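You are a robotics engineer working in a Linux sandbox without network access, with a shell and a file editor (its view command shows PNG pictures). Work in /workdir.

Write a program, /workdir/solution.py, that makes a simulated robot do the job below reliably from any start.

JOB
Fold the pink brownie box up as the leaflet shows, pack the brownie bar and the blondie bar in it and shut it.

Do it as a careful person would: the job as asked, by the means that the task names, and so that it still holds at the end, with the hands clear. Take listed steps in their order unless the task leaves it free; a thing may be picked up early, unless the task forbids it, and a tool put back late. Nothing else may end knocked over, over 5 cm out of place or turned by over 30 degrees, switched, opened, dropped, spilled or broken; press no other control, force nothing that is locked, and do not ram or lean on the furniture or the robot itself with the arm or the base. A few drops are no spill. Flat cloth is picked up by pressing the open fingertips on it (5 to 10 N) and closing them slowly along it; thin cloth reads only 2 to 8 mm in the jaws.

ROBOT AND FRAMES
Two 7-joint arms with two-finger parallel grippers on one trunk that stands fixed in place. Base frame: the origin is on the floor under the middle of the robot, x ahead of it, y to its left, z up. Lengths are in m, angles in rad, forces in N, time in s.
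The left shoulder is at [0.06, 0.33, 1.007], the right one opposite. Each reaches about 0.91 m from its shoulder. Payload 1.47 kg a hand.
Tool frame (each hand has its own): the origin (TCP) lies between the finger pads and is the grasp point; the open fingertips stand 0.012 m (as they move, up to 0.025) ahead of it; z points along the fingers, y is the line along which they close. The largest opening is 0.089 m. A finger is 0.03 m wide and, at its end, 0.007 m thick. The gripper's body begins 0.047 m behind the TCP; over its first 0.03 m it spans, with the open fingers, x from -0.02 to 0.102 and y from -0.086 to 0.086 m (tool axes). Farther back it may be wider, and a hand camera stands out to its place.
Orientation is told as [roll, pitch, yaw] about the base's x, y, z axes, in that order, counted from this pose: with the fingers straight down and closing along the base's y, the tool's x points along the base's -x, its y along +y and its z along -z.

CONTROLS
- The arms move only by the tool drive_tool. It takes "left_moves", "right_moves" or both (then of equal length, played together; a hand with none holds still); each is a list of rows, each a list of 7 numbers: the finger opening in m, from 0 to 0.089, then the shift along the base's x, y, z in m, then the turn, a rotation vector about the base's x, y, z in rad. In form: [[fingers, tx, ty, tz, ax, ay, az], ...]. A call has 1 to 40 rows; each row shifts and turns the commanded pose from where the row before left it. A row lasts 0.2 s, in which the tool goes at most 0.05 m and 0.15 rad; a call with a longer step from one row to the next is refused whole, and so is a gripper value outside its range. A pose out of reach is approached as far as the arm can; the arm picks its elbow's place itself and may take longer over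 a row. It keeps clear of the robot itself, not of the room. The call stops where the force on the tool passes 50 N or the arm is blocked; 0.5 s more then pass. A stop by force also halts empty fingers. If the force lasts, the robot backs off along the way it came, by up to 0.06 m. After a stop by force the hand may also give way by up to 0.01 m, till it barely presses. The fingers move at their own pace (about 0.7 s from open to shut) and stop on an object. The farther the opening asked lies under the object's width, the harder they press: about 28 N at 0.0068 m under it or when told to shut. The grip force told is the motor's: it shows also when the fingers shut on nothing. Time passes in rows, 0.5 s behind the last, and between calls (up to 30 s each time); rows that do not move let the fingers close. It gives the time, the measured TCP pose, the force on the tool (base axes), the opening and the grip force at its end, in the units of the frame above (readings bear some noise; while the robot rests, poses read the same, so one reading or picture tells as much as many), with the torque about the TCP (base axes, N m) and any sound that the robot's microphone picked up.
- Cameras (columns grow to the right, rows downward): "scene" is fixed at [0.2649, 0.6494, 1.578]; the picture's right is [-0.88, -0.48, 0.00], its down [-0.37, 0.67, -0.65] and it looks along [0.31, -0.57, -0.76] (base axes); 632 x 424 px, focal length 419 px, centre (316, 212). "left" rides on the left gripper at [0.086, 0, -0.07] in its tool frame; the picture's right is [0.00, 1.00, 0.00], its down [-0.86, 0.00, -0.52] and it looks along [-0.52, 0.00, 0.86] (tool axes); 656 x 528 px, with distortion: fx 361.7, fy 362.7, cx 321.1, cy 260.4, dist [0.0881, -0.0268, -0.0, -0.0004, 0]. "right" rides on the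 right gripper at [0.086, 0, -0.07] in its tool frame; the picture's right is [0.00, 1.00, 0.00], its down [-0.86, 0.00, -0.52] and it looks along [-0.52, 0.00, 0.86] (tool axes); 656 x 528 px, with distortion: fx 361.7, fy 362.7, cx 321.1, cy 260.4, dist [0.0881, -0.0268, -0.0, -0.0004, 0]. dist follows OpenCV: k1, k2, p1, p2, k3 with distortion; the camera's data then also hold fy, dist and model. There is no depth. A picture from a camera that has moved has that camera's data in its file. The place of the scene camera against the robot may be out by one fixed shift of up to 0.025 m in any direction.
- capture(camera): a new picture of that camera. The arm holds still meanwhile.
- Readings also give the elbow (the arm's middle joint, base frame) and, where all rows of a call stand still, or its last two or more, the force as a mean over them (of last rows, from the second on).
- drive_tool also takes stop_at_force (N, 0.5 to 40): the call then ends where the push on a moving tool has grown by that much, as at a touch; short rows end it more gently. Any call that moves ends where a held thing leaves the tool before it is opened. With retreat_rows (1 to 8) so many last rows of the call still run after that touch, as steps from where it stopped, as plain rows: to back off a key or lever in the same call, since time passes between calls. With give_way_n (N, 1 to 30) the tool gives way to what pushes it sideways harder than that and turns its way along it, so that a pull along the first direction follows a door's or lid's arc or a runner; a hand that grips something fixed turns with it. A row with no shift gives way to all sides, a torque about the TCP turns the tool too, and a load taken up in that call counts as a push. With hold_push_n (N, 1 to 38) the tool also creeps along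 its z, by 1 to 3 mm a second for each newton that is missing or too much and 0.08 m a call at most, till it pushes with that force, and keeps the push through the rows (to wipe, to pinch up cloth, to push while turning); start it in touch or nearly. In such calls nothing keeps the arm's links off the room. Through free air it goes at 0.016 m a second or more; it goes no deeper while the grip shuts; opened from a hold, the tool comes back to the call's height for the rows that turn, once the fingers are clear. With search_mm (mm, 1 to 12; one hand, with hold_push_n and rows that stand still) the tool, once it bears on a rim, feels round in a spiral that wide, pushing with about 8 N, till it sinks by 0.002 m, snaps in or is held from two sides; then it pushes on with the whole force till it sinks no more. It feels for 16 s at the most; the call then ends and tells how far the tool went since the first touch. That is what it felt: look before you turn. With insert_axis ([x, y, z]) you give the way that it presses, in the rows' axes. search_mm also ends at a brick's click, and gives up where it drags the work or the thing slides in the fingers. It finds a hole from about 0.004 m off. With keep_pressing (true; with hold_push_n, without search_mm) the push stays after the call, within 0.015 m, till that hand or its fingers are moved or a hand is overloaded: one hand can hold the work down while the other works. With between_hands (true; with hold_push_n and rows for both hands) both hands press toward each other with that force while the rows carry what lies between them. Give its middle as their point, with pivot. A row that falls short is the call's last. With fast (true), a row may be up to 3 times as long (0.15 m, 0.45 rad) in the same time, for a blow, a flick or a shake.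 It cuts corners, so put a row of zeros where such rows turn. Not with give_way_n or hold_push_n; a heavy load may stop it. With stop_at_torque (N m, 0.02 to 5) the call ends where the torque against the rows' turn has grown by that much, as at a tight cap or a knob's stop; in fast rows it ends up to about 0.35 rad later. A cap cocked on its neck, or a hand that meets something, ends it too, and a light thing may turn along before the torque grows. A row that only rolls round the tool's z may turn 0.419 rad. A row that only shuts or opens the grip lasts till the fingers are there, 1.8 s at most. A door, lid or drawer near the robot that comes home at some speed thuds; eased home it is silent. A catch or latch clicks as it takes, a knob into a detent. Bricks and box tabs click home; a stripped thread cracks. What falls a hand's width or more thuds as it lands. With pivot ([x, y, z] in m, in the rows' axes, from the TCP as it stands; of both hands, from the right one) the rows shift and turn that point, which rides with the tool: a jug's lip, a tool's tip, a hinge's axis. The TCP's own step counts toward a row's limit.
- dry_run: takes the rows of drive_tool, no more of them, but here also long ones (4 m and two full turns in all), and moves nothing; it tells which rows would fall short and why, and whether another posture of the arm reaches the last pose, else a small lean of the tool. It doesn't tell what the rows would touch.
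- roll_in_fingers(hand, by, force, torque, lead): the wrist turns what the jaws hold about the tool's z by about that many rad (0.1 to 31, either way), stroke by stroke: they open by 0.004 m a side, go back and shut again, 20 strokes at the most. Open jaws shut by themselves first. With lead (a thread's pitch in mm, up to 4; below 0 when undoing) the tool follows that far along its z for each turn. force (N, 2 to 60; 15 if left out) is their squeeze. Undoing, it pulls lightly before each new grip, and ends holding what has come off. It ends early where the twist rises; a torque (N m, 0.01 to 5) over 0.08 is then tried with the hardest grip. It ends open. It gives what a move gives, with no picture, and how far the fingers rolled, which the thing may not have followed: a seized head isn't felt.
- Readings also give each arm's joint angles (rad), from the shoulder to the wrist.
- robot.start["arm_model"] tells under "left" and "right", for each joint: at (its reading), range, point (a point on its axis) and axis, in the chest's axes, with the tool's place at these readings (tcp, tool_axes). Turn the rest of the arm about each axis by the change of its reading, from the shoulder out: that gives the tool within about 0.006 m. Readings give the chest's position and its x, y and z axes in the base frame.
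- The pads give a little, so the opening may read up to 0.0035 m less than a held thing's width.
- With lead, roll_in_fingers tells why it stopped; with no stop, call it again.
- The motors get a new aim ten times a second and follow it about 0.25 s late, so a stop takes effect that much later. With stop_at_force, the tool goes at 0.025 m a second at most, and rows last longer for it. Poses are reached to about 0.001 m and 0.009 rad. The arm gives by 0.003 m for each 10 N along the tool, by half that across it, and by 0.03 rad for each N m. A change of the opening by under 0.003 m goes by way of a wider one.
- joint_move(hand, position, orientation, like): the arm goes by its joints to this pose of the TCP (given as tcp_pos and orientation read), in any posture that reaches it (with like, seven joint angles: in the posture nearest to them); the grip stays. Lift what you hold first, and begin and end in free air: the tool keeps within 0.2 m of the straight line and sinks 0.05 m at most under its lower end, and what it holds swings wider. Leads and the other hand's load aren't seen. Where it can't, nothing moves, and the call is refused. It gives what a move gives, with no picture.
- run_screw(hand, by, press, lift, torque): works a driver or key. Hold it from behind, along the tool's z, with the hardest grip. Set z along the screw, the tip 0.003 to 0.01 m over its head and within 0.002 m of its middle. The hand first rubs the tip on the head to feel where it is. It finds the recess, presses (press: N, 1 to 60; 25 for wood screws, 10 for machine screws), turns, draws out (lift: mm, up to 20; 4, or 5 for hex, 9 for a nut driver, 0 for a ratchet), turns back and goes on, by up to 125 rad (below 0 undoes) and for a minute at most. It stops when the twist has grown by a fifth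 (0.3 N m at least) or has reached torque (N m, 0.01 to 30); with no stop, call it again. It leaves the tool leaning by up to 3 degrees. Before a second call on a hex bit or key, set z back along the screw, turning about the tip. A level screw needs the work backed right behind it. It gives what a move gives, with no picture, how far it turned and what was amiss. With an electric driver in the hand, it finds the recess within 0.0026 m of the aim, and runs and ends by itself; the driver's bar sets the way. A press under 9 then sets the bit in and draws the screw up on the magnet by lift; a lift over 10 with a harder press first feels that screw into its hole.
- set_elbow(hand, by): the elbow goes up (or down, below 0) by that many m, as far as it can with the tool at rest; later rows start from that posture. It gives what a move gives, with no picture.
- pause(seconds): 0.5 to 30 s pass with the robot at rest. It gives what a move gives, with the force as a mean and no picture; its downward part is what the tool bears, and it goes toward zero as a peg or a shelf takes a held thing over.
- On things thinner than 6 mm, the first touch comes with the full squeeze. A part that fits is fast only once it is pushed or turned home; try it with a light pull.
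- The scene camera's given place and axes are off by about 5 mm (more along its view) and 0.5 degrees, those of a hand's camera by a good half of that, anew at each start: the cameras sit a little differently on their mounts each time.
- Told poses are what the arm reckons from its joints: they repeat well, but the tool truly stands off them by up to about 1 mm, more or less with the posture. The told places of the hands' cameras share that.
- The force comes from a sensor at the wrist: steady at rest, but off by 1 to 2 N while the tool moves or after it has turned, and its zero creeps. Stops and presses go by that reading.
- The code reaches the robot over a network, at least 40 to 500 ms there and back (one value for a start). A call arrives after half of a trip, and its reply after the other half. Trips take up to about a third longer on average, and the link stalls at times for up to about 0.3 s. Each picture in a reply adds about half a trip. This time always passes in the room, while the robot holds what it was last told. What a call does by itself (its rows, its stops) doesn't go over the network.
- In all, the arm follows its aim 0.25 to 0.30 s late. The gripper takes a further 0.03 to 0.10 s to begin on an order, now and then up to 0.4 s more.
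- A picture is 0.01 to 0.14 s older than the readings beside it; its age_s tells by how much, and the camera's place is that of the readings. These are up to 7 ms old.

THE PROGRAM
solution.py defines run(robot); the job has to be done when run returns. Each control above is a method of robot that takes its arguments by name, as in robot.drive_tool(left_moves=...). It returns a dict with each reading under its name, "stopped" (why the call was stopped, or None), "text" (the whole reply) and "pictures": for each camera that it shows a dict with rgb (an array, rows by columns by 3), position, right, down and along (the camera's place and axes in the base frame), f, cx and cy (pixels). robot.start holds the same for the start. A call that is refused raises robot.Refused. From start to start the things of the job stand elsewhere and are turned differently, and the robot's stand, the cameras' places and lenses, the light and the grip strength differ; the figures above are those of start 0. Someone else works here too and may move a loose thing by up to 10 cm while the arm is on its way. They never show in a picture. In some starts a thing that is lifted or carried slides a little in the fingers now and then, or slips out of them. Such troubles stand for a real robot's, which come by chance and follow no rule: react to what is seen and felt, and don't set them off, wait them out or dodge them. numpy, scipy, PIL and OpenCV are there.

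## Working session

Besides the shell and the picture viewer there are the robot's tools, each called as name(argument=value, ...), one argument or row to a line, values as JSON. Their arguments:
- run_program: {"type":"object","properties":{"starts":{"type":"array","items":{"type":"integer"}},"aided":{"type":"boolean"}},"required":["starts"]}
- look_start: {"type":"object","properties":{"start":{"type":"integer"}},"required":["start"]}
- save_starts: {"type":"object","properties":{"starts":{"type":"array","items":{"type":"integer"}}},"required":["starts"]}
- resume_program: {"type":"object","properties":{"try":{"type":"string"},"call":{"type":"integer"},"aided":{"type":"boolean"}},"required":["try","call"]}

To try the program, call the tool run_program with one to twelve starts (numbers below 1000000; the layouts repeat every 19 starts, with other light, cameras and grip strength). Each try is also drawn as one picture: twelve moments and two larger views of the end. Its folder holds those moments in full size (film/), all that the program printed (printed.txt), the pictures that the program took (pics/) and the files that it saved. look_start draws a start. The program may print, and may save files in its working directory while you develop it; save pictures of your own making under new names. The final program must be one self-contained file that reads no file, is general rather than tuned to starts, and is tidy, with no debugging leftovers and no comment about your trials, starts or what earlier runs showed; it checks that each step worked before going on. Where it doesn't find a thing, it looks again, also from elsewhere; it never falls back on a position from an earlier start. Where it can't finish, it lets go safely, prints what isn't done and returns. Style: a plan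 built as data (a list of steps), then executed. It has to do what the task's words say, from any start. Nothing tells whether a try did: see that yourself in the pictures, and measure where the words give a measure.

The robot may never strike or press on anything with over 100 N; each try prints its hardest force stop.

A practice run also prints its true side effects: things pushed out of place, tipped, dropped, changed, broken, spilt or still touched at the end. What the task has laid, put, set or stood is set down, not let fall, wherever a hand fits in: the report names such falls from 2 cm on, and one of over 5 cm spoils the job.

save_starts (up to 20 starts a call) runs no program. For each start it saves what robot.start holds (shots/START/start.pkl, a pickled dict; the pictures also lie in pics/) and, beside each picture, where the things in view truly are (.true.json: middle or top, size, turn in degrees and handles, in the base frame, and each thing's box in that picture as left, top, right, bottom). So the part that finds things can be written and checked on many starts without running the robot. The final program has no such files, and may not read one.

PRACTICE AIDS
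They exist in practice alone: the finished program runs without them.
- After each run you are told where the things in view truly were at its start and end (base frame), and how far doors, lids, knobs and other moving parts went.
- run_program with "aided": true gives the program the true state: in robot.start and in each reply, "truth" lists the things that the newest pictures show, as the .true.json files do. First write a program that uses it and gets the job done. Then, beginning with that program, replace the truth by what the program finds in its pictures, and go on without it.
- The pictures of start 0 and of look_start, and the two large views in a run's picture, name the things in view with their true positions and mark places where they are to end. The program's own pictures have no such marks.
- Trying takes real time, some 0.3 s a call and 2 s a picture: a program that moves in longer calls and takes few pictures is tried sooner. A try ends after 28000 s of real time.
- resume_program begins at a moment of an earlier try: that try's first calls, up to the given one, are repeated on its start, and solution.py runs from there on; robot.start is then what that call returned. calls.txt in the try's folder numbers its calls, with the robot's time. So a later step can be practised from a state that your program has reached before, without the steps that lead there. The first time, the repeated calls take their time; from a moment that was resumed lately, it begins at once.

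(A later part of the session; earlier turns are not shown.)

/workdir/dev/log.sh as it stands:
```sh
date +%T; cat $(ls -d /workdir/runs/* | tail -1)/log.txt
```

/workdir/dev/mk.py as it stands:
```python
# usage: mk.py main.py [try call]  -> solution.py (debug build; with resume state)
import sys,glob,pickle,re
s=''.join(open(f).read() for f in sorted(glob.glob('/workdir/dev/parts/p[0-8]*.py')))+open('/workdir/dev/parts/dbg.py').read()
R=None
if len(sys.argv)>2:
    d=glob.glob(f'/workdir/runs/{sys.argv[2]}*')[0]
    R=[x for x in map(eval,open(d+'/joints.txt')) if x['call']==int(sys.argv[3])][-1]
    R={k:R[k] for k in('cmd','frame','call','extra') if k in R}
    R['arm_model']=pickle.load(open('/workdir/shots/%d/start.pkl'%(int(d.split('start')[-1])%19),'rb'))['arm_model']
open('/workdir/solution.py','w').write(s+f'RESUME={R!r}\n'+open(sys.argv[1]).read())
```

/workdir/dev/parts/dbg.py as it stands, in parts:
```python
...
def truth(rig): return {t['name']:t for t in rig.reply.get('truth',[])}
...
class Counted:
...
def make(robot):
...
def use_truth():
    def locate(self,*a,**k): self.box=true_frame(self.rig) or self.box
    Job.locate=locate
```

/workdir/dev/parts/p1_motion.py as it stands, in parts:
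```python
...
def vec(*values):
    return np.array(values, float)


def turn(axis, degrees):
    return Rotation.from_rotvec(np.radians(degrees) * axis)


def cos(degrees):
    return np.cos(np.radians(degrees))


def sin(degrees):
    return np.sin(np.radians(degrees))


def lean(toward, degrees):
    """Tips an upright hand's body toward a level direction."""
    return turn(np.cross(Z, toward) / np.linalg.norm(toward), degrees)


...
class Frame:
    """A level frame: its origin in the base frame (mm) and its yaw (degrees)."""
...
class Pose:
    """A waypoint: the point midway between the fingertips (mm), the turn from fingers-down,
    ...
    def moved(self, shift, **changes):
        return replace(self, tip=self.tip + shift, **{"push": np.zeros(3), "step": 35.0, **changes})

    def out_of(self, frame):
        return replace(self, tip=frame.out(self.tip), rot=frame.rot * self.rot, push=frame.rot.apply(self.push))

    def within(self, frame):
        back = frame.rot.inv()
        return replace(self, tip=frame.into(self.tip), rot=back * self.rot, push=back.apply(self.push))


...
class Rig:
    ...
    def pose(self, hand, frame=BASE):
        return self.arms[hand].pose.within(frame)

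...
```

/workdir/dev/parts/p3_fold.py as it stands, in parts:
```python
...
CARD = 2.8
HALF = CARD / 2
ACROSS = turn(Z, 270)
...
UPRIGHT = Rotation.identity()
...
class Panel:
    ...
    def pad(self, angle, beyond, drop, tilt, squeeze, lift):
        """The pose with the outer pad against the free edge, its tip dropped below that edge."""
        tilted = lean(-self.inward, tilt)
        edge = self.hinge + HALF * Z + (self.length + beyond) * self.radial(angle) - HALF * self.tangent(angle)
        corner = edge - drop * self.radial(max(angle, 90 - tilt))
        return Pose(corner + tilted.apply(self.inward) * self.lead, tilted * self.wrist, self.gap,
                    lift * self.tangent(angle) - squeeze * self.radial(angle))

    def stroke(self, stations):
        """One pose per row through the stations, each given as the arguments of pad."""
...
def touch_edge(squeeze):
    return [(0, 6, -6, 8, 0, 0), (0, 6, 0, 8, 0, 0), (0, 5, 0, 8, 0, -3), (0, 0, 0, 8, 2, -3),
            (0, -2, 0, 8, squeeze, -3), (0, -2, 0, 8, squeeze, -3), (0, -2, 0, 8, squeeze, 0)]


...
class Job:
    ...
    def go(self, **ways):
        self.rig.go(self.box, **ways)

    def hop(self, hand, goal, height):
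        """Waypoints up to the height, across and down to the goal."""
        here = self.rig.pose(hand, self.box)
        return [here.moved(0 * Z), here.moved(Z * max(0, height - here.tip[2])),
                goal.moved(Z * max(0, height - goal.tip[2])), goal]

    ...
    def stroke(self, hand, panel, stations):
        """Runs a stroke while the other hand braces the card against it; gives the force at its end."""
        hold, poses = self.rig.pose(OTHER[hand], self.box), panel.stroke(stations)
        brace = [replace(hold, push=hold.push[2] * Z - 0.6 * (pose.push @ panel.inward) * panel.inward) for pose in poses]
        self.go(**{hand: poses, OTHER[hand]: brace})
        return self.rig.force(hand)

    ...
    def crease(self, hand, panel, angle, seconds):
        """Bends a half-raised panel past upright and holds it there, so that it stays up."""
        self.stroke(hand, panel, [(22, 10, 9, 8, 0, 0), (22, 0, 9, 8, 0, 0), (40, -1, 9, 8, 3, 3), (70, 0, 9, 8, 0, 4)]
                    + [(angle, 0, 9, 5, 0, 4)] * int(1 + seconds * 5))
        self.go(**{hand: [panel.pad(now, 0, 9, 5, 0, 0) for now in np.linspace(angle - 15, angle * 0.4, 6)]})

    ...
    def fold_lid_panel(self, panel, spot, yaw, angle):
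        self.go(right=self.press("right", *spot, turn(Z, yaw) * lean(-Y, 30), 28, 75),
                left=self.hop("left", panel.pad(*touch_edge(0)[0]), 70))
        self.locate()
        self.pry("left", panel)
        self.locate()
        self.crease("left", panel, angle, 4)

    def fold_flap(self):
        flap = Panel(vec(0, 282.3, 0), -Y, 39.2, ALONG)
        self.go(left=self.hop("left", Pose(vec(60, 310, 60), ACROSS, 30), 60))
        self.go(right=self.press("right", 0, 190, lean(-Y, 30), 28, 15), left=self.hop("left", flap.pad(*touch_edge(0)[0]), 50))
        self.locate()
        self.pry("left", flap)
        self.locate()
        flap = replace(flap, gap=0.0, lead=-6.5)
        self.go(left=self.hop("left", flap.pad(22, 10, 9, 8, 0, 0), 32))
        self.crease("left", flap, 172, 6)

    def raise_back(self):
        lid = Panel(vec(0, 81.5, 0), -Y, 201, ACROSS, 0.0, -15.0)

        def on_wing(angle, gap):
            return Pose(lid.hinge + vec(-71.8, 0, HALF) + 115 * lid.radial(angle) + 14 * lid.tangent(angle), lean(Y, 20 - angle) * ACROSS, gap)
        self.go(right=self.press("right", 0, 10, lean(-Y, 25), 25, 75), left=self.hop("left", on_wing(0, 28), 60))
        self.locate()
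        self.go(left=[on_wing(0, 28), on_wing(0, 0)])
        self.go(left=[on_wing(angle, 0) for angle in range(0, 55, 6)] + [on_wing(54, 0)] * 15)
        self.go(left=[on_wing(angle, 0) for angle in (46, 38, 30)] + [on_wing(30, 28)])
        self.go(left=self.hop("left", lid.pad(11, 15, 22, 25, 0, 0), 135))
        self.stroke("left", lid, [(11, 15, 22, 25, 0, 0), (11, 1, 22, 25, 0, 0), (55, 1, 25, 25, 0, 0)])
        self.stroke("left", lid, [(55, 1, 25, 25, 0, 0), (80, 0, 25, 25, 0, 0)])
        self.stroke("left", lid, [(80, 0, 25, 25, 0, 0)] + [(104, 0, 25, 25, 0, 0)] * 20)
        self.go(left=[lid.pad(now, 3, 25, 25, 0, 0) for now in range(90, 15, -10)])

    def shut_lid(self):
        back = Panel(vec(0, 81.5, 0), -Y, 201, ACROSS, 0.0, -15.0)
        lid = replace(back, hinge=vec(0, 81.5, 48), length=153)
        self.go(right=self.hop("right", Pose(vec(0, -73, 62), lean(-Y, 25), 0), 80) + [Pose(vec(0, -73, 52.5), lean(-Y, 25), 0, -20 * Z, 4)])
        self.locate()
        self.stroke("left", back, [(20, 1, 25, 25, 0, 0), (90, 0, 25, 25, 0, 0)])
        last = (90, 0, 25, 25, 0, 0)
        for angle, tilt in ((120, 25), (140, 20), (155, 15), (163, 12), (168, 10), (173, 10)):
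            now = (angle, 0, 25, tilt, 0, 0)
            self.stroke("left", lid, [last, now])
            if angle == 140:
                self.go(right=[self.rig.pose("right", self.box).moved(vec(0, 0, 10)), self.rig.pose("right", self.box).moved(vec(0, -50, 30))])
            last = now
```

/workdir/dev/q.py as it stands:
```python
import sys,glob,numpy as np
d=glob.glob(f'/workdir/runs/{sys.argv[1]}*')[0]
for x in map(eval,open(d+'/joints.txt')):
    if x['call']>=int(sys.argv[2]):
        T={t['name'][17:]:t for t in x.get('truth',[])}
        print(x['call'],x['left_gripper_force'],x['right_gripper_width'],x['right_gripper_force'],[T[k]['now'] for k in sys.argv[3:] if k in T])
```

resume_program(
  try="035_start7",
  call=82,
  aided=true,
)

```text
start 7: the program ran to its end; ended at 341 s after 35 calls; force stops 0; side effects: bake box lid is still touched; picture: runs/038_start7/film.png
truly, at the start (base frame, m): pink brownie box middle [0.491, 0.127, 0.785], turned -8.0 degrees; brownie bar middle [0.466, -0.186, 0.8], turned 94.0 degrees; pink brownie box inside top [0.492, 0.129, 0.787], turned -8.0 degrees; blondie bar middle [0.376, -0.192, 0.8], turned 94.0 degrees; serving slab middle [0.421, -0.189, 0.787], turned 94.0 degrees; pink brownie box left side middle [0.392, 0.14, 0.785], turned to -0.0 degrees (shut 90.0, open 0.0); pink brownie box left front ear middle [0.377, 0.034, 0.785], turned to -0.0 degrees (shut 90.0, open 0.0); pink brownie box left back ear middle [0.406, 0.245, 0.785], turned to 0.0 degrees (shut 90.0, open 0.0); pink brownie box inner wall middle [0.47, -0.032, 0.785], turned to 0.0 degrees (shut 90.0, open 0.0); pink brownie box front wall middle [0.477, 0.022, 0.785], turned to -0.0 degrees (shut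 90.0, open 0.0); pink brownie box wall top middle [0.474, -0.005, 0.785], turned to -0.0 degrees (shut 90.0, open 0.0); pink brownie box back wall middle [0.506, 0.232, 0.785], turned to -0.0 degrees (shut 90.0, open 0.0); pink brownie box left lid wing middle [0.43, 0.346, 0.785], turned to 0.0 degrees (shut 90.0, open 0.0); pink brownie box right side middle [0.591, 0.113, 0.785], turned to -0.0 degrees (shut 90.0, open 0.0); pink brownie box right front ear middle [0.577, 0.007, 0.785], turned to -0.0 degrees (shut 90.0, open 0.0); pink brownie box lid middle [0.519, 0.331, 0.785], turned to 0.0 degrees (shut 90.0, open 0.0)
truly, at the end (base frame, m): pink brownie box middle [0.484, 0.116, 0.785], turned -6.0 degrees; pink brownie box inside top [0.485, 0.118, 0.787], turned -6.0 degrees; pink brownie box lid flap middle [0.481, 0.088, 0.921], turned to 101.9 degrees (shut 90.0, open 0.0); pink brownie box wall top middle [0.476, 0.038, 0.833], turned to 89.1 degrees (shut 90.0, open 0.0); pink brownie box front wall middle [0.475, 0.035, 0.809], turned to 89.4 degrees (shut 90.0, open 0.0); pink brownie box lid middle [0.489, 0.153, 0.885], turned to 59.2 degrees (shut 90.0, open 0.0); pink brownie box left front ear middle [0.429, 0.043, 0.808], turned to 89.6 degrees (shut 90.0, open 0.0); pink brownie box right lid wing middle [0.555, 0.131, 0.874], turned to 101.3 degrees (shut 90.0, open 0.0); pink brownie box left lid wing middle [0.415, 0.146, 0.874], turned to 90.0 degrees (shut 90.0, open 0.0); pink brownie box right side middle [0.56, 0.107, 0.809], turned to 91.2 degrees (shut 90.0, open 0.0); pink brownie box left side middle [0.409, 0.124, 0.809], turned to 91.2 degrees (shut 90.0, open 0.0); pink brownie box back wall middle [0.494, 0.203, 0.809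], turned to 76.8 degrees (shut 90.0, open 0.0); pink brownie box left back ear middle [0.444, 0.2, 0.808], turned to 89.1 degrees (shut 90.0, open 0.0); pink brownie box right back ear middle [0.542, 0.189, 0.808], turned to 89.1 degrees (shut 90.0, open 0.0); leaflet middle [0.758, 0.061, 0.916], turned -101.0 degrees
truly, parts that move: pink brownie box left side turns from 90 (shut) to 0 (open) degrees: -0 at the start, -0 to 91.4 on the way, 91.2 at the end; pink brownie box left front ear turns from 90 (shut) to 0 (open) degrees: -0 at the start, -0 to 89.6 on the way, 89.6 at the end; pink brownie box left back ear turns from 90 (shut) to 0 (open) degrees: 0 at the start, 0 to 92.4 on the way, 89.1 at the end; pink brownie box inner wall turns from 90 (shut) to 0 (open) degrees: 0 at the start, 0 to 0 on the way, 0 at the end; pink brownie box front wall turns from 90 (shut) to 0 (open) degrees: -0 at the start, -0 to 90.6 on the way, 89.4 at the end; pink brownie box wall top turns from 90 (shut) to 0 (open) degrees: -0 at the start, -0 to 89.3 on the way, 89.1 at the end; pink brownie box back wall turns from 90 (shut) to 0 (open) degrees: -0 at the start, -0.1 to 90.5 on the way, 76.8 at the end; pink brownie box left lid wing turns from 90 (shut) to 0 (open) degrees: 0 at the start, 0 to 171.4 on the way, 90 at the end
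```

```bash
sh /workdir/dev/log.sh
```

```text
00:31:37
251.4 #83 run l[-124.8 234.6 3.9]g0 F[-4.8 -2.3 -0.1] rF[-1. -3.6 26.4] box[0. 0.]0.0 LS=91 RS=91 LBE=92 RBE=90 FW=89 WT=89 LW=84 RW=88 FL=102
262.2 #85 stroke l[-54. 234.7 5.4]g0 F[-7.1 -2.1 3.8] r[ 0.3 189.8 2.7]g0 F[ 0.6 -2.3 26.4] box[0. 0.]0.0 LW=171
264.0 #86 crease l[-97.5 234.8 21.6]g0 F[-4.7 -2.4 -0.4] rF[ 0.5 -1.2 26.2] box[0. 0.]0.0 LW=100
266.9 #87 run l[119. 234.1 4.4]g0 F[-4.8 -3.1 0.1] rF[ 0.2 -1.2 26.2] box[0. 0.]0.0
277.6 #89 stroke l[ 48. 234.3 6. ]g0 F[-1.7 -3. 4.7] r[ 0.3 189.8 2.7]g0 F[-0.6 -0.7 25.2] box[0. 0.]0.0 RW=172
279.4 #90 crease l[ 90.4 234.8 20.8]g0 F[-4.8 -2.8 -0.4] rF[-0.8 -0.8 25.3] box[0. 0.]0.0 RW=102
283.8 #91 raise_back l[-75.6 196.4 11.2]g28 F[-5.4 -2.2 -0.4] r[ 0.4 10.6 2.5]g0 F[-3.6 -6. 34. ] box[ 0.1 -0.6]0.0
285.5 #92 raise_back l[-72.9 195.7 11.7]g3 F[-1.3 -3. 0. ] rF[ 0. -0.2 23. ] box[-0.9 0.5]0.2 LW=90
291.1 #93 raise_back l[-75.7 140.3 98.8]g3 F[-2.7 0.2 1.7] rF[-1.2 -0.8 23.3] box[-1.7 0.4]0.9 BW=52 LID=2
293.2 #94 raise_back l[-75.5 173.7 66.4]g28 F[-4.7 -3.5 -0.2] rF[-1.2 -0.9 23.2] box[-1.7 0.4]0.9 BW=17 LID=-1
296.2 #95 raise_back l[ -3.3 297.5 10.5]g0 F[-5.1 -1.6 -0.8] rF[-1.2 -1. 23.3] box[-1.3 0.5]0.7
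299.3 #96 stroke l[ -3.9 200.6 132.6]g0 F[-5.4 -1. -0.7] r[-0.7 11.2 2.7]g0 F[-0.8 -0.1 22.6] box[-1.1 0.5]0.9 BW=49 LID=8
301.1 #97 stroke l[ -3.8 127. 163.6]g0 F[-4.6 -1.5 -0.6] r[-0.7 11.2 2.7]g0 F[-1.1 -0.5 23.5] box[-0.9 0.5]0.9 BW=73 LID=10
306.6 #98 stroke l[ -3.7 53.7 161.6]g0 F[-5.4 -0.8 -0.4] r[-0.6 11.1 2.7]g0 F[-0.8 -0.4 23.1] box[-0.9 0.5]0.9 BW=90 LID=20
309.8 #99 raise_back l[ -3.2 276.3 36.4]g0 F[-4.8 -2. -0.4] rF[-1. -0.8 23.4] box[-0.9 0.5]0.9 BW=42 LID=7
313.1 #100 shut_lid r[ -1.1 -73.4 50.7]g0 F[-2.4 -1.9 20.7] box[-0.8 0.3]0.9
316.3 #101 stroke l[ -3.8 96.2 166.5]g0 F[-4.8 -1.1 -0.8] r[ -1.4 -73.6 50.7]g0 F[-2.5 -3.1 18.9] box[-0. 0.2]-0.0 BW=82 LID=12
318.2 #102 stroke l[ -4.1 32.5 150. ]g0 F[-4.8 -0.9 -0.3] r[ -1.3 -73.6 50.7]g0 F[-2.5 -3.6 19.1] box[-0. 0.2]-0.0 BW=90 LID=30
319.9 #103 stroke l[ -4.2 -2.3 123.1]g0 F[-5.5 -1.7 0.3] r[ -1.4 -73.4 50.7]g0 F[-2.3 -3.2 19. ] box[-0. 0.2]-0.0 LID=51
321.6 #104 shut_lid r[ 0.3 -122.7 81.8]g0 F[ 0.2 -0.1 0. ] box[-0. -1.6]-0.4
323.0 #105 stroke l[ -3.4 -18.9 96.3]g0 F[-4.7 -1.5 0.2] r[ 0.2 -122.5 82. ]g0 F[-0. 0.2 0.1] box[-1. -9.9]-0.7 LID=64
324.2 #106 stroke l[ -3.5 -25.6 80.4]g0 F[-4.8 -1.9 0.3] r[ 0.3 -122.4 82. ]g0 F[-0.1 -0.5 0. ] box[ -1.8 -12. ]-0.7 LID=73
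325.3 #107 stroke l[ -3.5 -28.7 69.9]g0 F[-4.7 -2.1 0.3] r[ 0.3 -122.4 82.1]g0 F[ 0. -0.2 0.1] box[ -1.8 -12.6]-0.7 LID=78
326.3 #108 stroke l[ -3.7 -30.2 59.4]g0 F[-4.8 -1.9 0.6] r[ 0.3 -122.4 82. ]g0 F[ 0.3 -0.3 0.2] box[ -1.8 -12.8]-0.9 LID=86
327.6 #109 run l[ -3.2 -31.7 48.8]g0 F[-4.8 -2.7 1.9] box[ -1.7 -13. ]-0.7 LID=92
328.4 #110 run l[ -3.2 -31.6 48.7]g0 F[-3.4 -2.8 3.4] box[ -1.7 -13. ]-0.7
329.3 #111 run l[ -3.3 -31.7 48.5]g0 F[-4.9 -2.5 7.6] box[ -1.7 -13. ]-0.7
330.1 #112 run l[ -3.5 -31.7 48.3]g0 F[-4.3 -2.9 14.4] box[ -1.7 -13. ]-0.7
330.9 #113 run l[ -3.6 -31.7 48.3]g0 F[-4.3 -2.8 14.6] box[ -1.7 -13. ]-0.7
331.8 #114 run l[ -3.6 -31.7 48.3]g0 F[-4.4 -3. 14.4] box[ -1.7 -13. ]-0.7
332.9 #115 run l[ -4.4 -32.1 54.9]g0 F[-5.4 -2. 0. ] box[ -2.6 -12.7]-0.9 LID=90
334.1 #116 run l[ -3.7 -24.6 154.8]g0 F[-4.8 -2.3 -0.3] box[ -2.5 -13.1]-0.9 LBE=89 BW=77 LID=59
340.7 #117 run l[ -4.1 -25.1 154.9]g0 F[-5.1 -2.2 -0.3] box[ -2.5 -13.1]-0.9
```

View /workdir/runs/038_start7/film.png

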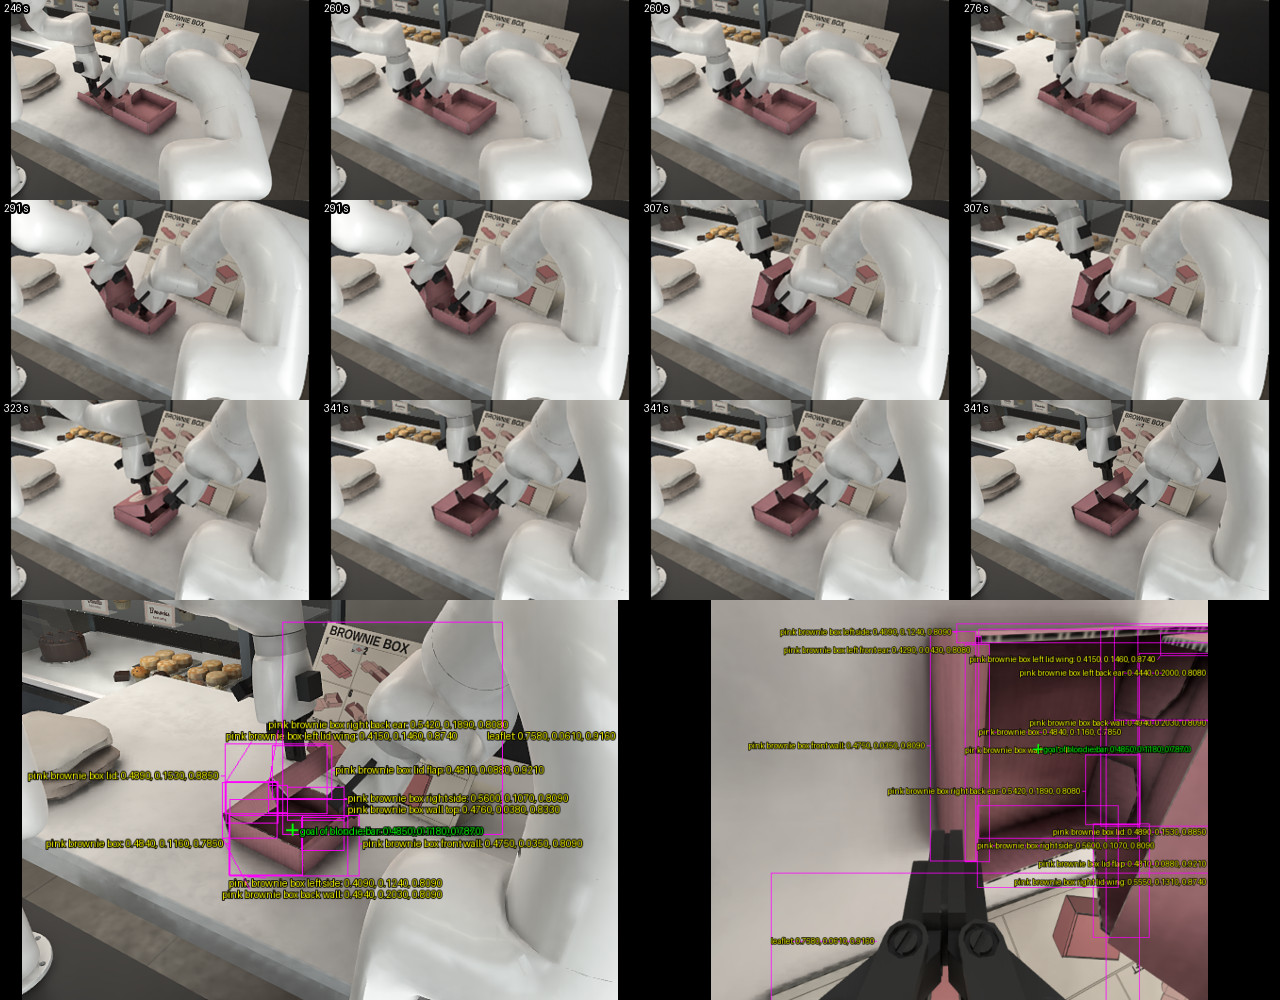

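```bash
cd /workdir; python3 dev/q.py 038 104 'back wall' lid 'lid flap' 'left lid wing' 'right lid wing' 'front wall' 'left side'; python3 - <<'E'
import glob
d=glob.glob('/workdir/runs/038*')[0]
for x in map(eval,open(d+'/joints.txt')):
    if x['call'] in(114,):
        for t in x['truth']: print({k:v for k,v in t.items() if k not in('box','shut_open','moves')})
E
```

```text
104 19.0 0.0 20.4 [90.5, 50.6, 102.1, 90.0, 101.4, 89.4, 91.3]
105 18.7 0.0 20.0 [90.5, 64.3, 102.1, 90.0, 101.3, 89.4, 91.3]
106 18.6 0.0 20.1 [90.5, 73.0, 102.0, 90.0, 101.3, 89.4, 91.3]
107 19.1 0.0 20.4 [90.5, 78.5, 102.0, 90.0, 101.3, 89.4, 91.3]
108 19.0 0.0 20.5 [90.5, 85.5, 101.9, 90.0, 101.3, 89.4, 91.3]
109 18.6 0.0 20.5 [90.5, 92.4, 102.0, 90.0, 101.3, 89.4, 91.3]
110 19.1 0.0 20.3 [90.4, 92.4, 101.9, 90.0, 101.3, 89.4, 91.3]
111 18.9 0.0 21.0 [90.5, 92.4, 102.1, 90.0, 101.3, 89.4, 91.2]
112 19.4 0.0 20.2 [90.5, 92.4, 102.2, 90.0, 101.3, 89.4, 91.2]
113 19.3 0.0 20.4 [90.5, 92.4, 102.4, 90.0, 101.3, 89.4, 91.2]
114 19.1 0.0 20.3 [90.5, 92.4, 102.6, 90.0, 101.3, 89.4, 91.2]
115 19.4 0.0 20.3 [89.4, 89.5, 101.9, 90.0, 101.3, 89.4, 91.2]
116 20.1 0.0 20.6 [76.9, 59.2, 101.9, 90.0, 101.3, 89.4, 91.2]
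117 19.5 0.0 19.7 [76.8, 59.2, 101.9, 90.0, 101.3, 89.4, 91.2]
{'name': 'pink brownie box', 'centre': [0.485, 0.116, 0.785], 'size': [0.153, 0.163, 0.003], 'yaw': -6.0, 'tilt': 0, 'foot_top_z': [0.783, 0.787]}
{'name': 'pink brownie box inside', 'top': [0.485, 0.117, 0.787], 'size': [0.126, 0.126], 'yaw': -6.0}
{'name': 'pink brownie box lid', 'centre': [0.486, 0.12, 0.829], 'axis': [0.99, -0.11, 0.0], 'pivot': [0.494, 0.196, 0.833], 'now': 92.4}
{'name': 'pink brownie box wall top', 'centre': [0.476, 0.038, 0.833], 'axis': [-0.99, 0.11, 0.0], 'pivot': [0.476, 0.034, 0.833], 'now': 89.1}
{'name': 'pink brownie box lid flap', 'centre': [0.478, 0.05, 0.806], 'handles': [[0.478, 0.053, 0.794]], 'axis': [0.99, -0.11, 0.0], 'pivot': [0.477, 0.045, 0.825], 'now': 102.6}
{'name': 'pink brownie box front wall', 'centre': [0.476, 0.034, 0.809], 'axis': [-0.99, 0.11, 0.0], 'pivot': [0.476, 0.035, 0.785], 'now': 89.4}
{'name': 'pink brownie box right lid wing', 'centre': [0.553, 0.11, 0.811], 'handles': [[0.549, 0.101, 0.797]], 'axis': [0.11, 0.99, 0.05], 'pivot': [0.557, 0.112, 0.829], 'now': 101.3}
{'name': 'pink brownie box left lid wing', 'centre': [0.414, 0.126, 0.811], 'handles': [[0.413, 0.116, 0.796]], 'axis': [-0.11, -0.99, -0.05], 'pivot': [0.414, 0.128, 0.829], 'now': 90.0}
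{'name': 'pink brownie box left side', 'centre': [0.41, 0.124, 0.809], 'axis': [0.11, 0.99, 0.0], 'pivot': [0.409, 0.124, 0.785], 'now': 91.2}
{'name': 'pink brownie box right side', 'centre': [0.561, 0.107, 0.809], 'axis': [-0.11, -0.99, 0.0], 'pivot': [0.561, 0.107, 0.785], 'now': 91.3}
{'name': 'pink brownie box back wall', 'centre': [0.494, 0.197, 0.809], 'axis': [0.99, -0.11, 0.0], 'pivot': [0.494, 0.197, 0.785], 'now': 90.5}
{'name': 'pink brownie box left back ear', 'centre': [0.445, 0.198, 0.808], 'handles': [[0.465, 0.195, 0.798]], 'axis': [-0.02, 0.0, -1.0], 'pivot': [0.418, 0.202, 0.81], 'now': 92.2}
{'name': 'pink brownie box right back ear', 'centre': [0.542, 0.188, 0.808], 'handles': [[0.522, 0.19, 0.804]], 'axis': [-0.02, 0.0, 1.0], 'pivot': [0.569, 0.185, 0.81], 'now': 90.0}
{'name': 'leaflet', 'centre': [0.758, 0.061, 0.916], 'size': [0.42, 0.193, 0.265], 'yaw': -101.0, 'tilt': 0, 'foot_top_z': [0.784, 1.049]}
```

```bash
cd /workdir
python3 - <<'E'
s=open('/workdir/dev/parts/p3_fold.py').read()
s=s.replace('self.crease("left", panel, angle, 4)','self.crease("left", panel, angle, 0)').replace("flap, 172, 6","flap, 150, 5")
s=s.replace('''        def on_wing(angle, gap):
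            return Pose(lid.hinge + vec(-71.8, 0, HALF)''','''        def on_wing(angle, gap):
            return Pose(lid.hinge + vec(-71.8 - 0.3 * gap, 0, HALF)''').replace("on_wing(0, 28)","on_wing(0, 48)").replace("on_wing(30, 28)","on_wing(30, 48)")
a=s.index("    def shut_lid")
s=s[:a]+'''    def pack(self, bar, x):
        grip = Pose(vec(0, 0, 7), turn(Z, -90), 70)
        grip = replace(grip, rot=turn(Z, (bar.yaw % 180) - 180 - bar.yaw)).out_of(bar).within(self.box)
        self.go(right=self.hop("right", grip, 80))
        self.go(right=[replace(grip, gap=41)] * 2)
        place = Pose(vec(x, 0, CARD + 7.5), turn(Z, -90), 41)
        self.go(right=self.hop("right", place.moved(10 * Z), 80) + [replace(place, step=4)])
        self.go(right=[replace(place, gap=53)] * 2)
        self.go(right=[place.moved(70 * Z, gap=53)])

    def shut_lid(self):
        def cupping(back, bend, x, pitch=30):
            tilted = turn(X, -pitch) * turn(Y, 0)
            return on_lid(back, bend, Pose(vec(x, -120, -21) + turn(Y, 20).apply(turn(X, pitch).apply([-32, 15, 0])), turn(Y, 20) * turn(X, pitch) * ACROSS, 64))

        def poking(bend, x):
            tilted = lean(-X, 20)
            return Pose(on_lid(90, bend, Pose(vec(-x, -115, -21), UPRIGHT, 0)).tip - tilted.apply(15 * X), tilted, 0)
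        back = Panel(vec(0, 81.5, 0), -Y, 201, ACROSS, 0.0, -15.0)
        self.go(right=self.hop("right", Pose(vec(0, -73, 62), lean(-Y, 25), 0), 80) + [Pose(vec(0, -73, 52.5), lean(-Y, 25), 0, -20 * Z, 4)])
        self.locate()
        self.stroke("left", back, [(20, 1, 25, 25, 0, 0), (90, 0, 25, 25, 0, 0)])
        lid = replace(back, hinge=vec(0, 81.5, 48), length=153)
        self.stroke("left", lid, [(90, 0, 25, 25, 0, 0)] + [(142, 0, 25, 25, 0, 0)] * 25)
        self.go(left=[lid.pad(now, 0, 25, 25, 0, 0) for now in range(130, 69, -10)])
        self.cupping, self.poking = cupping, poking


def on_lid(back, bend, pose):
    """Carries a pose, given from the shut lid's hinge, along as the back wall and the lid open."""
    swing = turn(X, back + bend - 180)
    return replace(pose, tip=vec(0, 81.5 + 48 * cos(back), HALF + 48 * sin(back)) + swing.apply(pose.tip), rot=swing * pose.rot)


'''
open('/workdir/dev/parts/p3_fold.py','w').write(s)
s=open('/workdir/dev/parts/dbg.py').read()
s+='''def true_bar(rig,name):
    t=truth(rig)[name]; return Frame(vec(*t['centre'])*1e3-10*Z,t['yaw'])
'''
open('/workdir/dev/parts/dbg.py','w').write(s)
E
cat > dev/main.py <<'E'
def run(robot):
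    use_truth(); job=make(robot); job.locate(); rig=job.rig
    near=Panel(vec(-71.8,235,0),X,37.7,ACROSS); far=Panel(vec(71.8,235,0),-X,37.7,ACROSS)
    job.go(left=job.hop('left',near.pad(*touch_edge(0)[0]),80))
    job.fold_lid_panel(near,(35,190),0,92)
    job.go(right=[rig.pose('right',job.box).moved(0*Z),rig.pose('right',job.box).moved(30*Z),rig.pose('right',job.box).moved(vec(0,-40,80))])
    job.go(left=job.hop('left',far.pad(*touch_edge(0)[0]),60))
    job.fold_lid_panel(far,(-10,185),-25,92)
    job.fold_flap()
    job.raise_back()
    job.pack(Frame(vec(466,-186,790),94),31); job.locate()
    job.pack(Frame(vec(376,-192,790),94),-31); job.locate()
    job.shut_lid()
E
python3 dev/mk.py dev/main.py 035 58
```

```text
(no output)
```

resume_program(
  try="035_start7",
  call=58,
  aided=true,
)

```text
start 7: the program ran to its end; ended at 305 s after 45 calls; force stops 0; side effects: bake box roll is still touched; bake box lid is still touched; bake brownie was dropped, not set down; brownie bar was let fall 5 cm into its place; picture: runs/039_start7/film.png
truly, at the start (base frame, m): pink brownie box middle [0.491, 0.127, 0.785], turned -8.0 degrees; brownie bar middle [0.466, -0.186, 0.8], turned 94.0 degrees; pink brownie box inside top [0.492, 0.129, 0.787], turned -8.0 degrees; blondie bar middle [0.376, -0.192, 0.8], turned 94.0 degrees; serving slab middle [0.421, -0.189, 0.787], turned 94.0 degrees; pink brownie box left side middle [0.392, 0.14, 0.785], turned to -0.0 degrees (shut 90.0, open 0.0); pink brownie box left front ear middle [0.377, 0.034, 0.785], turned to -0.0 degrees (shut 90.0, open 0.0); pink brownie box left back ear middle [0.406, 0.245, 0.785], turned to 0.0 degrees (shut 90.0, open 0.0); pink brownie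 box inner wall middle [0.47, -0.032, 0.785], turned to 0.0 degrees (shut 90.0, open 0.0); pink brownie box front wall middle [0.477, 0.022, 0.785], turned to -0.0 degrees (shut 90.0, open 0.0); pink brownie box wall top middle [0.474, -0.005, 0.785], turned to -0.0 degrees (shut 90.0, open 0.0); pink brownie box back wall middle [0.506, 0.232, 0.785], turned to -0.0 degrees (shut 90.0, open 0.0); pink brownie box left lid wing middle [0.43, 0.346, 0.785], turned to 0.0 degrees (shut 90.0, open 0.0); pink brownie box right side middle [0.591, 0.113, 0.785], turned to -0.0 degrees (shut 90.0, open 0.0); pink brownie box right front ear middle [0.577, 0.007, 0.785], turned to -0.0 degrees (shut 90.0, open 0.0); pink brownie box lid middle [0.519, 0.331, 0.785], turned to 0.0 degrees (shut 90.0, open 0.0)
truly, at the end (base frame, m): pink brownie box middle [0.49, 0.13, 0.785], turned -6.0 degrees; brownie bar middle [0.473, -0.14, 0.8], turned 93.0 degrees; pink brownie box inside top [0.49, 0.132, 0.787], turned -6.0 degrees; blondie bar middle [0.459, 0.133, 0.797], turned 84.0 degrees; pink brownie box wall top middle [0.481, 0.053, 0.833], turned to 89.3 degrees (shut 90.0, open 0.0); pink brownie box lid flap middle [0.501, 0.238, 0.977], turned to 93.3 degrees (shut 90.0, open 0.0); pink brownie box front wall middle [0.481, 0.05, 0.809], turned to 90.5 degrees (shut 90.0, open 0.0); pink brownie box inner wall middle [0.482, 0.057, 0.809], turned to 89.9 degrees (shut 90.0, open 0.0); pink brownie box left front ear middle [0.435, 0.058, 0.808], turned to 90.1 degrees (shut 90.0, open 0.0); pink brownie box right front ear middle [0.528, 0.048, 0.808], turned to 90.1 degrees (shut 90.0, open 0.0); pink brownie box lid middle [0.503, 0.248, 0.9], turned to 28.9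 degrees (shut 90.0, open 0.0); pink brownie box right lid wing middle [0.586, 0.227, 0.905], turned to 44.4 degrees (shut 90.0, open 0.0); pink brownie box left lid wing middle [0.417, 0.245, 0.905], turned to 44.9 degrees (shut 90.0, open 0.0); pink brownie box right side middle [0.565, 0.122, 0.809], turned to 91.4 degrees (shut 90.0, open 0.0); pink brownie box left side middle [0.414, 0.139, 0.809], turned to 91.3 degrees (shut 90.0, open 0.0); pink brownie box back wall middle [0.5, 0.226, 0.805], turned to 54.4 degrees (shut 90.0, open 0.0)
truly, parts that move: pink brownie box left side turns from 90 (shut) to 0 (open) degrees: -0 at the start, -0 to 134.1 on the way, 91.3 at the end; pink brownie box left front ear turns from 90 (shut) to 0 (open) degrees: -0 at the start, -0 to 160.7 on the way, 90.1 at the end; pink brownie box left back ear turns from 90 (shut) to 0 (open) degrees: 0 at the start, -0.1 to 163.4 on the way, 92.4 at the end; pink brownie box inner wall turns from 90 (shut) to 0 (open) degrees: 0 at the start, 0 to 111.5 on the way, 89.9 at the end; pink brownie box front wall turns from 90 (shut) to 0 (open) degrees: -0 at the start, -0 to 90.6 on the way, 90.5 at the end; pink brownie box wall top turns from 90 (shut) to 0 (open) degrees: -0 at the start, -0 to 89.4 on the way, 89.3 at the end; pink brownie box back wall turns from 90 (shut) to 0 (open) degrees: -0 at the start, -0.1 to 90.5 on the way, 54.4 at the end; pink brownie box left lid wing turns from 90 (shut) to 0 (open) degrees: 0 at the start, 0 to 89.3 on the way, 44.9 at the end
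```

```bash
sh /workdir/dev/log.sh | cut -c1-170
```

```text
00:42:06
166.7 #59 run l[-103.9 234.8 4.6]g30 F[-4.7 -2.7 -0.3] box[0. 0.]0.0 LS=92 RS=92 LFE=90 RFE=90 LBE=93 FW=89 WT=89 IW=90
170.7 #60 fold_lid_panel l[-103.7 234.8 4.3]g30 F[-4.8 -2.4 -0.5] r[ 34.8 190.8 3. ]g0 F[ 0.8 2. 15.9] box[-0. -0.2]-0.0 RBE=90
175.3 #61 stroke l[-83.9 235.4 27.3]g33 F[-22.2 -0.1 8. ] r[ 35. 190.8 2.8]g0 F[ 3.9 -3.2 26.3] box[-0.2 0.2]-0.5 LW=39
177.8 #62 stroke l[-105.8 235.1 17.1]g30 F[-5. -2.5 -0.1] r[ 35. 190.8 2.7]g0 F[-1.4 -2. 25.9] box[-0.2 0.2]-0.5 LW=16
181.4 #63 stroke l[-59.5 235.3 28.5]g31 F[-10.1 -2.3 2.2] r[ 33.9 191. 2.7]g0 F[ 1.1 -2.8 26.4] box[-0. 0.2]0.0 LW=87
183.3 #64 crease l[-89.8 235.5 11.7]g30 F[-4.9 -2.4 -0.3] rF[ 0.7 -2.9 26.4] box[-0. 0.2]0.0 LW=42
185.3 #65 run r[ 33.7 150.6 84.1]g0 F[ 0.2 -0.5 0.3] box[ 0. -0.2]0.0
188.3 #66 run l[ 98.9 234.7 4.2]g30 F[-5.2 -3.3 -0.4] box[ 0. -0.2]0.0
192.4 #67 fold_lid_panel l[ 99.3 235. 4.1]g30 F[-5.2 -3.2 -0.3] r[ -9.3 185.9 2.6]g0 F[-2.6 -8. 26.2] box[-0. 0.2]0.0
197.1 #68 stroke l[ 77.9 237.3 32.6]g33 F[10.1 -1.7 10.2] r[-10.6 185.8 2.6]g0 F[-6.7 -1.9 26.2] box[1.1 0.4]1.0 RW=50
199.5 #69 stroke l[101.2 236. 16.8]g30 F[-5.3 -3.4 -0.6] r[-10.6 185.8 2.6]g0 F[-1.9 -2.6 25.8] box[1.1 0.4]1.0 RW=22
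203.2 #70 stroke l[ 56.7 235.7 28.4]g31 F[-0.1 -2.8 0.7] r[ -8.4 185.6 2.7]g0 F[-4. -2.6 26.3] box[0. 0.]0.0 RW=93
205.0 #71 crease l[ 85. 235.9 10.7]g30 F[-4.9 -2.8 -0.4] rF[-3.5 -1.8 25.7] box[0. 0.]0.0 RW=45
207.1 #72 fold_flap l[ 56.9 311. 55.9]g30 F[-5.4 -2.8 -0.4] rF[-3.2 -1.7 25.6] box[0. 0.]0.0
210.9 #73 fold_flap l[ -2.4 314.4 3.9]g30 F[-6.3 -3.5 -0.2] r[ 0.3 190.4 2.6]g0 F[-1.2 -1.1 26.6] box[-0.1 0. ]-0.1
215.6 #74 stroke l[ -0.7 291.2 32.4]g33 F[-5.2 9.2 9.7] r[ 0.2 190.3 2.6]g0 F[-0.8 -7.7 25.9] box[0. 0.]0.0 FL=50
218.0 #75 stroke l[ -2.4 316.5 16.9]g30 F[-6.4 -3.5 -0.4] r[ 0.2 190.3 2.6]g0 F[-1. -2.3 26.3] box[0. 0.]0.0 FL=22
219.6 #76 fold_flap l[ -2.2 334.6 4.5]g0 F[-6.2 -3.7 -0.4] rF[-1.1 -2.5 26.3] box[ 0.1 -0. ]0.1
231.0 #78 stroke l[ -2.8 262.8 11.6]g0 F[-5. -2.2 1.6] r[ 0.2 190.4 2.7]g0 F[-0.4 -2.1 25.2] box[0.2 0. ]0.2 FL=159
233.6 #79 crease l[ -2.4 308.6 21.2]g0 F[-6.3 -3. -0.6] rF[-0.2 -1.9 25.2] box[0.2 0. ]0.2 FL=93
238.1 #80 raise_back l[-89.4 195.8 11.5]g48 F[-5.1 -1.8 -0.3] r[1.6 9.7 2.5]g0 F[-2.6 -4.2 32.7] box[0.2 0. ]0.2
239.3 #81 raise_back l[-72.2 197.4 17. ]g3 F[-6.7 -3.4 11.5] rF[ 0.1 -0.7 22.8] box[-0.3 -0.1]-0.1 LW=89
244.9 #82 raise_back l[-74.4 140.5 100.1]g3 F[-5.1 1. 3.2] rF[-0.6 -0.9 23.2] box[-1.1 0.9]0.7 BW=47 LID=8
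246.6 #83 raise_back l[-89. 174.1 67.3]g48 F[-4.6 -2.9 -0.2] rF[-0.9 -0.9 23.3] box[-0.8 0.1]0.6 BW=15 LID=-1 LW=51
249.6 #84 raise_back l[ -3.2 298.4 11.7]g0 F[-5.7 -1.6 -0.1] rF[-1.2 -1.6 23.3] box[-0.6 0.1]0.6
252.7 #85 stroke l[ -2.7 201.2 133.8]g0 F[-5.2 -1.1 -0.7] r[ 0.4 10.1 2.7]g0 F[-0.9 -1.1 22.6] box[-0.4 0.2]0.5 BW=47 LID=10
254.7 #86 stroke l[ -3.1 126.7 165.2]g0 F[-5. -1. -0.2] r[ 0.4 10.1 2.7]g0 F[-0.9 -1.2 22.9] box[-0.4 0.2]0.5 BW=73
260.1 #87 stroke l[ -3.4 54.6 162.8]g0 F[-5. -0.8 -0.5] r[ 0.5 10.1 2.7]g0 F[-0.7 -1. 22.9] box[-0.2 0.2]0.4 BW=90 LID=19
263.4 #88 raise_back l[ -2.4 276.9 37.2]g0 F[-5.1 -1.7 -0.5] rF[-0.9 -1.3 23.1] box[-0.2 0.2]0.4 BW=41 LID=6
267.8 #89 pack r[ 13.4 -316.5 13.6]g70 F[ 0.7 -0.3 0.6] box[-0.5 0.1]0.7
269.1 #90 pack r[ 14. -315.9 13.5]g40 F[ 0.8 -0.3 -0.7] box[-0.5 0.1]0.7
274.0 #92 pack r[30.5 -0.4 9. ]g41 F[ 0.6 -0.4 0.4] box[-0.4 0.2]0.5
275.1 #93 pack r[30.4 -0.6 9.7]g53 F[ 0.5 -0.3 0.3] box[-0.4 0.2]0.5
276.3 #94 pack r[30.4 -1.1 79.7]g53 F[ 0.7 -0.4 0.4] box[-0.4 0.2]0.5
280.3 #95 pack r[ -79.7 -332.4 12.9]g70 F[ 0.5 -0.1 0.1] box[-0.1 -0.1]0.2
281.5 #96 pack r[ -79. -333.2 12.3]g44 F[ 0.8 -0.1 -0.8] box[-0.1 -0.1]0.2
285.9 #97 pack r[-31.3 -0.8 9.5]g44 F[ 0.6 -0.3 -0.4] box[0. 0.]0.0
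287.0 #98 pack r[-31.4 -0.6 9.9]g53 F[ 0.8 -0. 0.3] box[0. 0.]0.0
288.2 #99 pack r[-31.6 -1.2 79.8]g53 F[ 0.8 -0.4 0.5] box[0. 0.]0.0
292.4 #100 shut_lid r[ -0. -74.6 50.5]g0 F[-2.7 -3.2 23.2] box[0.2 0. ]-0.2
295.7 #101 stroke l[ -1. 96.2 171.3]g0 F[-4.9 -1.2 -1. ] r[ 0.1 -74.5 50.6]g0 F[-1. -2.1 18.6] box[-0.2 -0. ]0.2 BW=82 LID=12
303.1 #102 stroke l[ -0.6 -5.4 123.2]g0 F[-5. -1. 0.2] r[ 0.2 -74.4 50.6]g0 F[-0.8 -2.1 18.6] box[-0. 0.2]0.0 BW=90 LID=52 LW=45
305.2 #103 shut_lid l[ -0. 140.1 163.4]g0 F[-5.5 -1.9 -0.5] rF[-0.6 -2.5 18.6] box[-0. 0.2]0.0 BW=54 LID=29
```

```bash
cd /workdir; python3 dev/q.py 039 89 | head -10; grep -n -A1 '^ *9[01]' runs/039_start7/calls.txt | cut -c1-600; python3 - <<'E'
import glob
d=glob.glob('/workdir/runs/039*')[0]
for x in map(eval,open(d+'/joints.txt')):
    if x['call'] in(89,90,92,96,97):
        for t in x['truth']:
            if 'bar' in t['name']: print(x['call'],{k:v for k,v in t.items() if k not in('box','shut_open','moves')},x['right_tcp_pos'])
E
ls runs/039_start7/pics | head
```

```text
89 20.3 0.0696 0.1 []
90 20.6 0.0399 13.9 []
92 20.1 0.0409 0.0 []
93 20.1 0.0528 0.0 []
94 20.1 0.0528 0.0 []
95 20.5 0.0703 0.0 []
96 20.9 0.0439 7.1 []
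97 20.1 0.0439 6.7 []
98 19.6 0.0528 0.0 []
99 20.3 0.0528 0.0 []
90:90 269.1 s drive_tool
91:91 270.0 s drive_tool
92-92 274.0 s drive_tool
89 {'name': 'brownie bar', 'centre': [0.466, -0.186, 0.8], 'size': [0.1, 0.046, 0.02], 'yaw': 94.0, 'tilt': 0, 'foot_top_z': [0.79, 0.81]} [0.4665, -0.1861, 0.8159]
89 {'name': 'blondie bar', 'centre': [0.376, -0.192, 0.8], 'size': [0.1, 0.046, 0.02], 'yaw': 94.0, 'tilt': 0, 'foot_top_z': [0.79, 0.81]} [0.4665, -0.1861, 0.8159]
90 {'name': 'brownie bar', 'centre': [0.468, -0.186, 0.8], 'size': [0.1, 0.046, 0.02], 'yaw': 94.0, 'tilt': 0, 'foot_top_z': [0.79, 0.81]} [0.4672, -0.1856, 0.8212]
90 {'name': 'blondie bar', 'centre': [0.376, -0.192, 0.8], 'size': [0.1, 0.046, 0.02], 'yaw': 94.0, 'tilt': 0, 'foot_top_z': [0.79, 0.81]} [0.4672, -0.1856, 0.8212]
92 {'name': 'brownie bar', 'centre': [0.473, -0.14, 0.8], 'size': [0.1, 0.046, 0.02], 'yaw': 93.0, 'tilt': 0, 'foot_top_z': [0.79, 0.81]} [0.5205, 0.126, 0.8166]
92 {'name': 'blondie bar', 'centre': [0.376, -0.192, 0.8], 'size': [0.1, 0.046, 0.02], 'yaw': 94.0, 'tilt': 0, 'foot_top_z': [0.79, 0.81]} [0.5205, 0.126, 0.8166]
96 {'name': 'brownie bar', 'centre': [0.473, -0.14, 0.8], 'size': [0.1, 0.046, 0.02], 'yaw': 93.0, 'tilt': 0, 'foot_top_z': [0.79, 0.81]} [0.3755, -0.1928, 0.8195]
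96 {'name': 'blondie bar', 'centre': [0.376, -0.193, 0.802], 'size': [0.1, 0.046, 0.02], 'yaw': 94.0, 'tilt': 0, 'foot_top_z': [0.792, 0.812]} [0.3755, -0.1928, 0.8195]
97 {'name': 'brownie bar', 'centre': [0.473, -0.14, 0.8], 'size': [0.1, 0.046, 0.02], 'yaw': 93.0, 'tilt': 0, 'foot_top_z': [0.79, 0.81]} [0.4585, 0.1327, 0.8167]
97 {'name': 'blondie bar', 'centre': [0.459, 0.133, 0.799], 'size': [0.1, 0.046, 0.02], 'yaw': 84.0, 'tilt': 0, 'foot_top_z': [0.789, 0.81]} [0.4585, 0.1327, 0.8167]ls: cannot access 'runs/039_start7/pics': No such file or directory
```

```bash
cd /workdir
python3 - <<'E'
s=open('/workdir/dev/parts/p3_fold.py').read()
a=s.index("    def shut_lid")
s=s[:a]+'''    def shut_lid(self):
        def cupping(angle, x, pitch=30):
            rot = turn(Y, 20) * turn(X, pitch)
            return on_lid(angle, Pose(vec(x, -120, -20.5) + rot.apply([-32, 15, 0]), rot * ACROSS, 64, step=8))

        def poking(angle, x):
            rot = lean(-X, 20)
            return Pose(on_lid(angle, Pose(vec(-x, -115, -21), UPRIGHT, 0)).tip - rot.apply(15 * X), rot, 0, step=8)
        back = Panel(vec(72, 81.5, 0), -Y, 201, ACROSS, 64.0, -15.0)
        self.go(right=self.hop("right", Pose(vec(0, -73, 62), lean(-Y, 25), 0), 80) + [Pose(vec(0, -73, 52.5), lean(-Y, 25), 0, -20 * Z, 4)])
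        self.locate()
        self.stroke("left", back, [(20, 5, 25, 25, 0, 0), (30, 1, 25, 25, 0, 0), (90, 0, 33, 25, 0, 0)])
        lid = replace(back, hinge=vec(72, 81.5, 48), length=153)
        self.stroke("left", lid, [(90, 0, 33, 25, 0, 0), (120, 0, 33, 30, 0, 0)])
        self.go(left=[cupping(120, 100)], right=self.hop("right", Pose(vec(-125, -75, 80), lean(-Y, 10), 0), 80) + [poking(120, 120).moved(0 * Z), poking(120, 100)])
        self.locate()
        self.go(left=[cupping(120, 69)] * 2, right=[poking(120, 69)] * 2)
        for group in ((126, 132), (138, 144), (151, 158)):
            self.go(left=[replace(cupping(angle, 69), step=30) for angle in group], right=[replace(poking(angle, 69), step=30) for angle in group])
        self.go(left=[cupping(158, 90)], right=[poking(158, 90)])
        self.locate()
        self.go(left=[cupping(163, 90, 5)], right=[Pose(vec(-110, -105, 70), UPRIGHT, 0), Pose(vec(0, -105, 57), lean(-Y, 25), 0)])
        self.go(right=[Pose(vec(0, -73, 56), lean(-Y, 25), 0, step=8)])
        self.go(left=[cupping(170, 90, 5)], right=[Pose(vec(0, -76, 56), lean(-Y, 25), 0, step=1)])
        self.go(right=[Pose(vec(0, -130, 80), lean(-Y, 25), 0)])
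        for angle in (175, 180, 182):
            self.go(left=[cupping(angle, 90, 5)])
        self.go(left=[cupping(182, 90, 5).moved(20 * Z)])


def on_lid(angle, pose):
    """Carries a pose, given from the shut lid's hinge, along with the lid; it is shut at 180 degrees."""
    swing = turn(X, angle - 180)
    return replace(pose, tip=vec(0, 81.5, HALF + 48) + swing.apply(pose.tip), rot=swing * pose.rot)


'''
open('/workdir/dev/parts/p3_fold.py','w').write(s)
E
cat > dev/main.py <<'E'
def run(robot):
    use_truth(); job=make(robot); job.locate(); rig=job.rig
    job.shut_lid()
    job.go(left=[Pose(vec(0,-25,200),ACROSS,64)])
    job.go(left=[Pose(vec(0,-25,200),ACROSS,64)]*39)
E
python3 dev/mk.py dev/main.py 039 99
```

```text
(no output)
```

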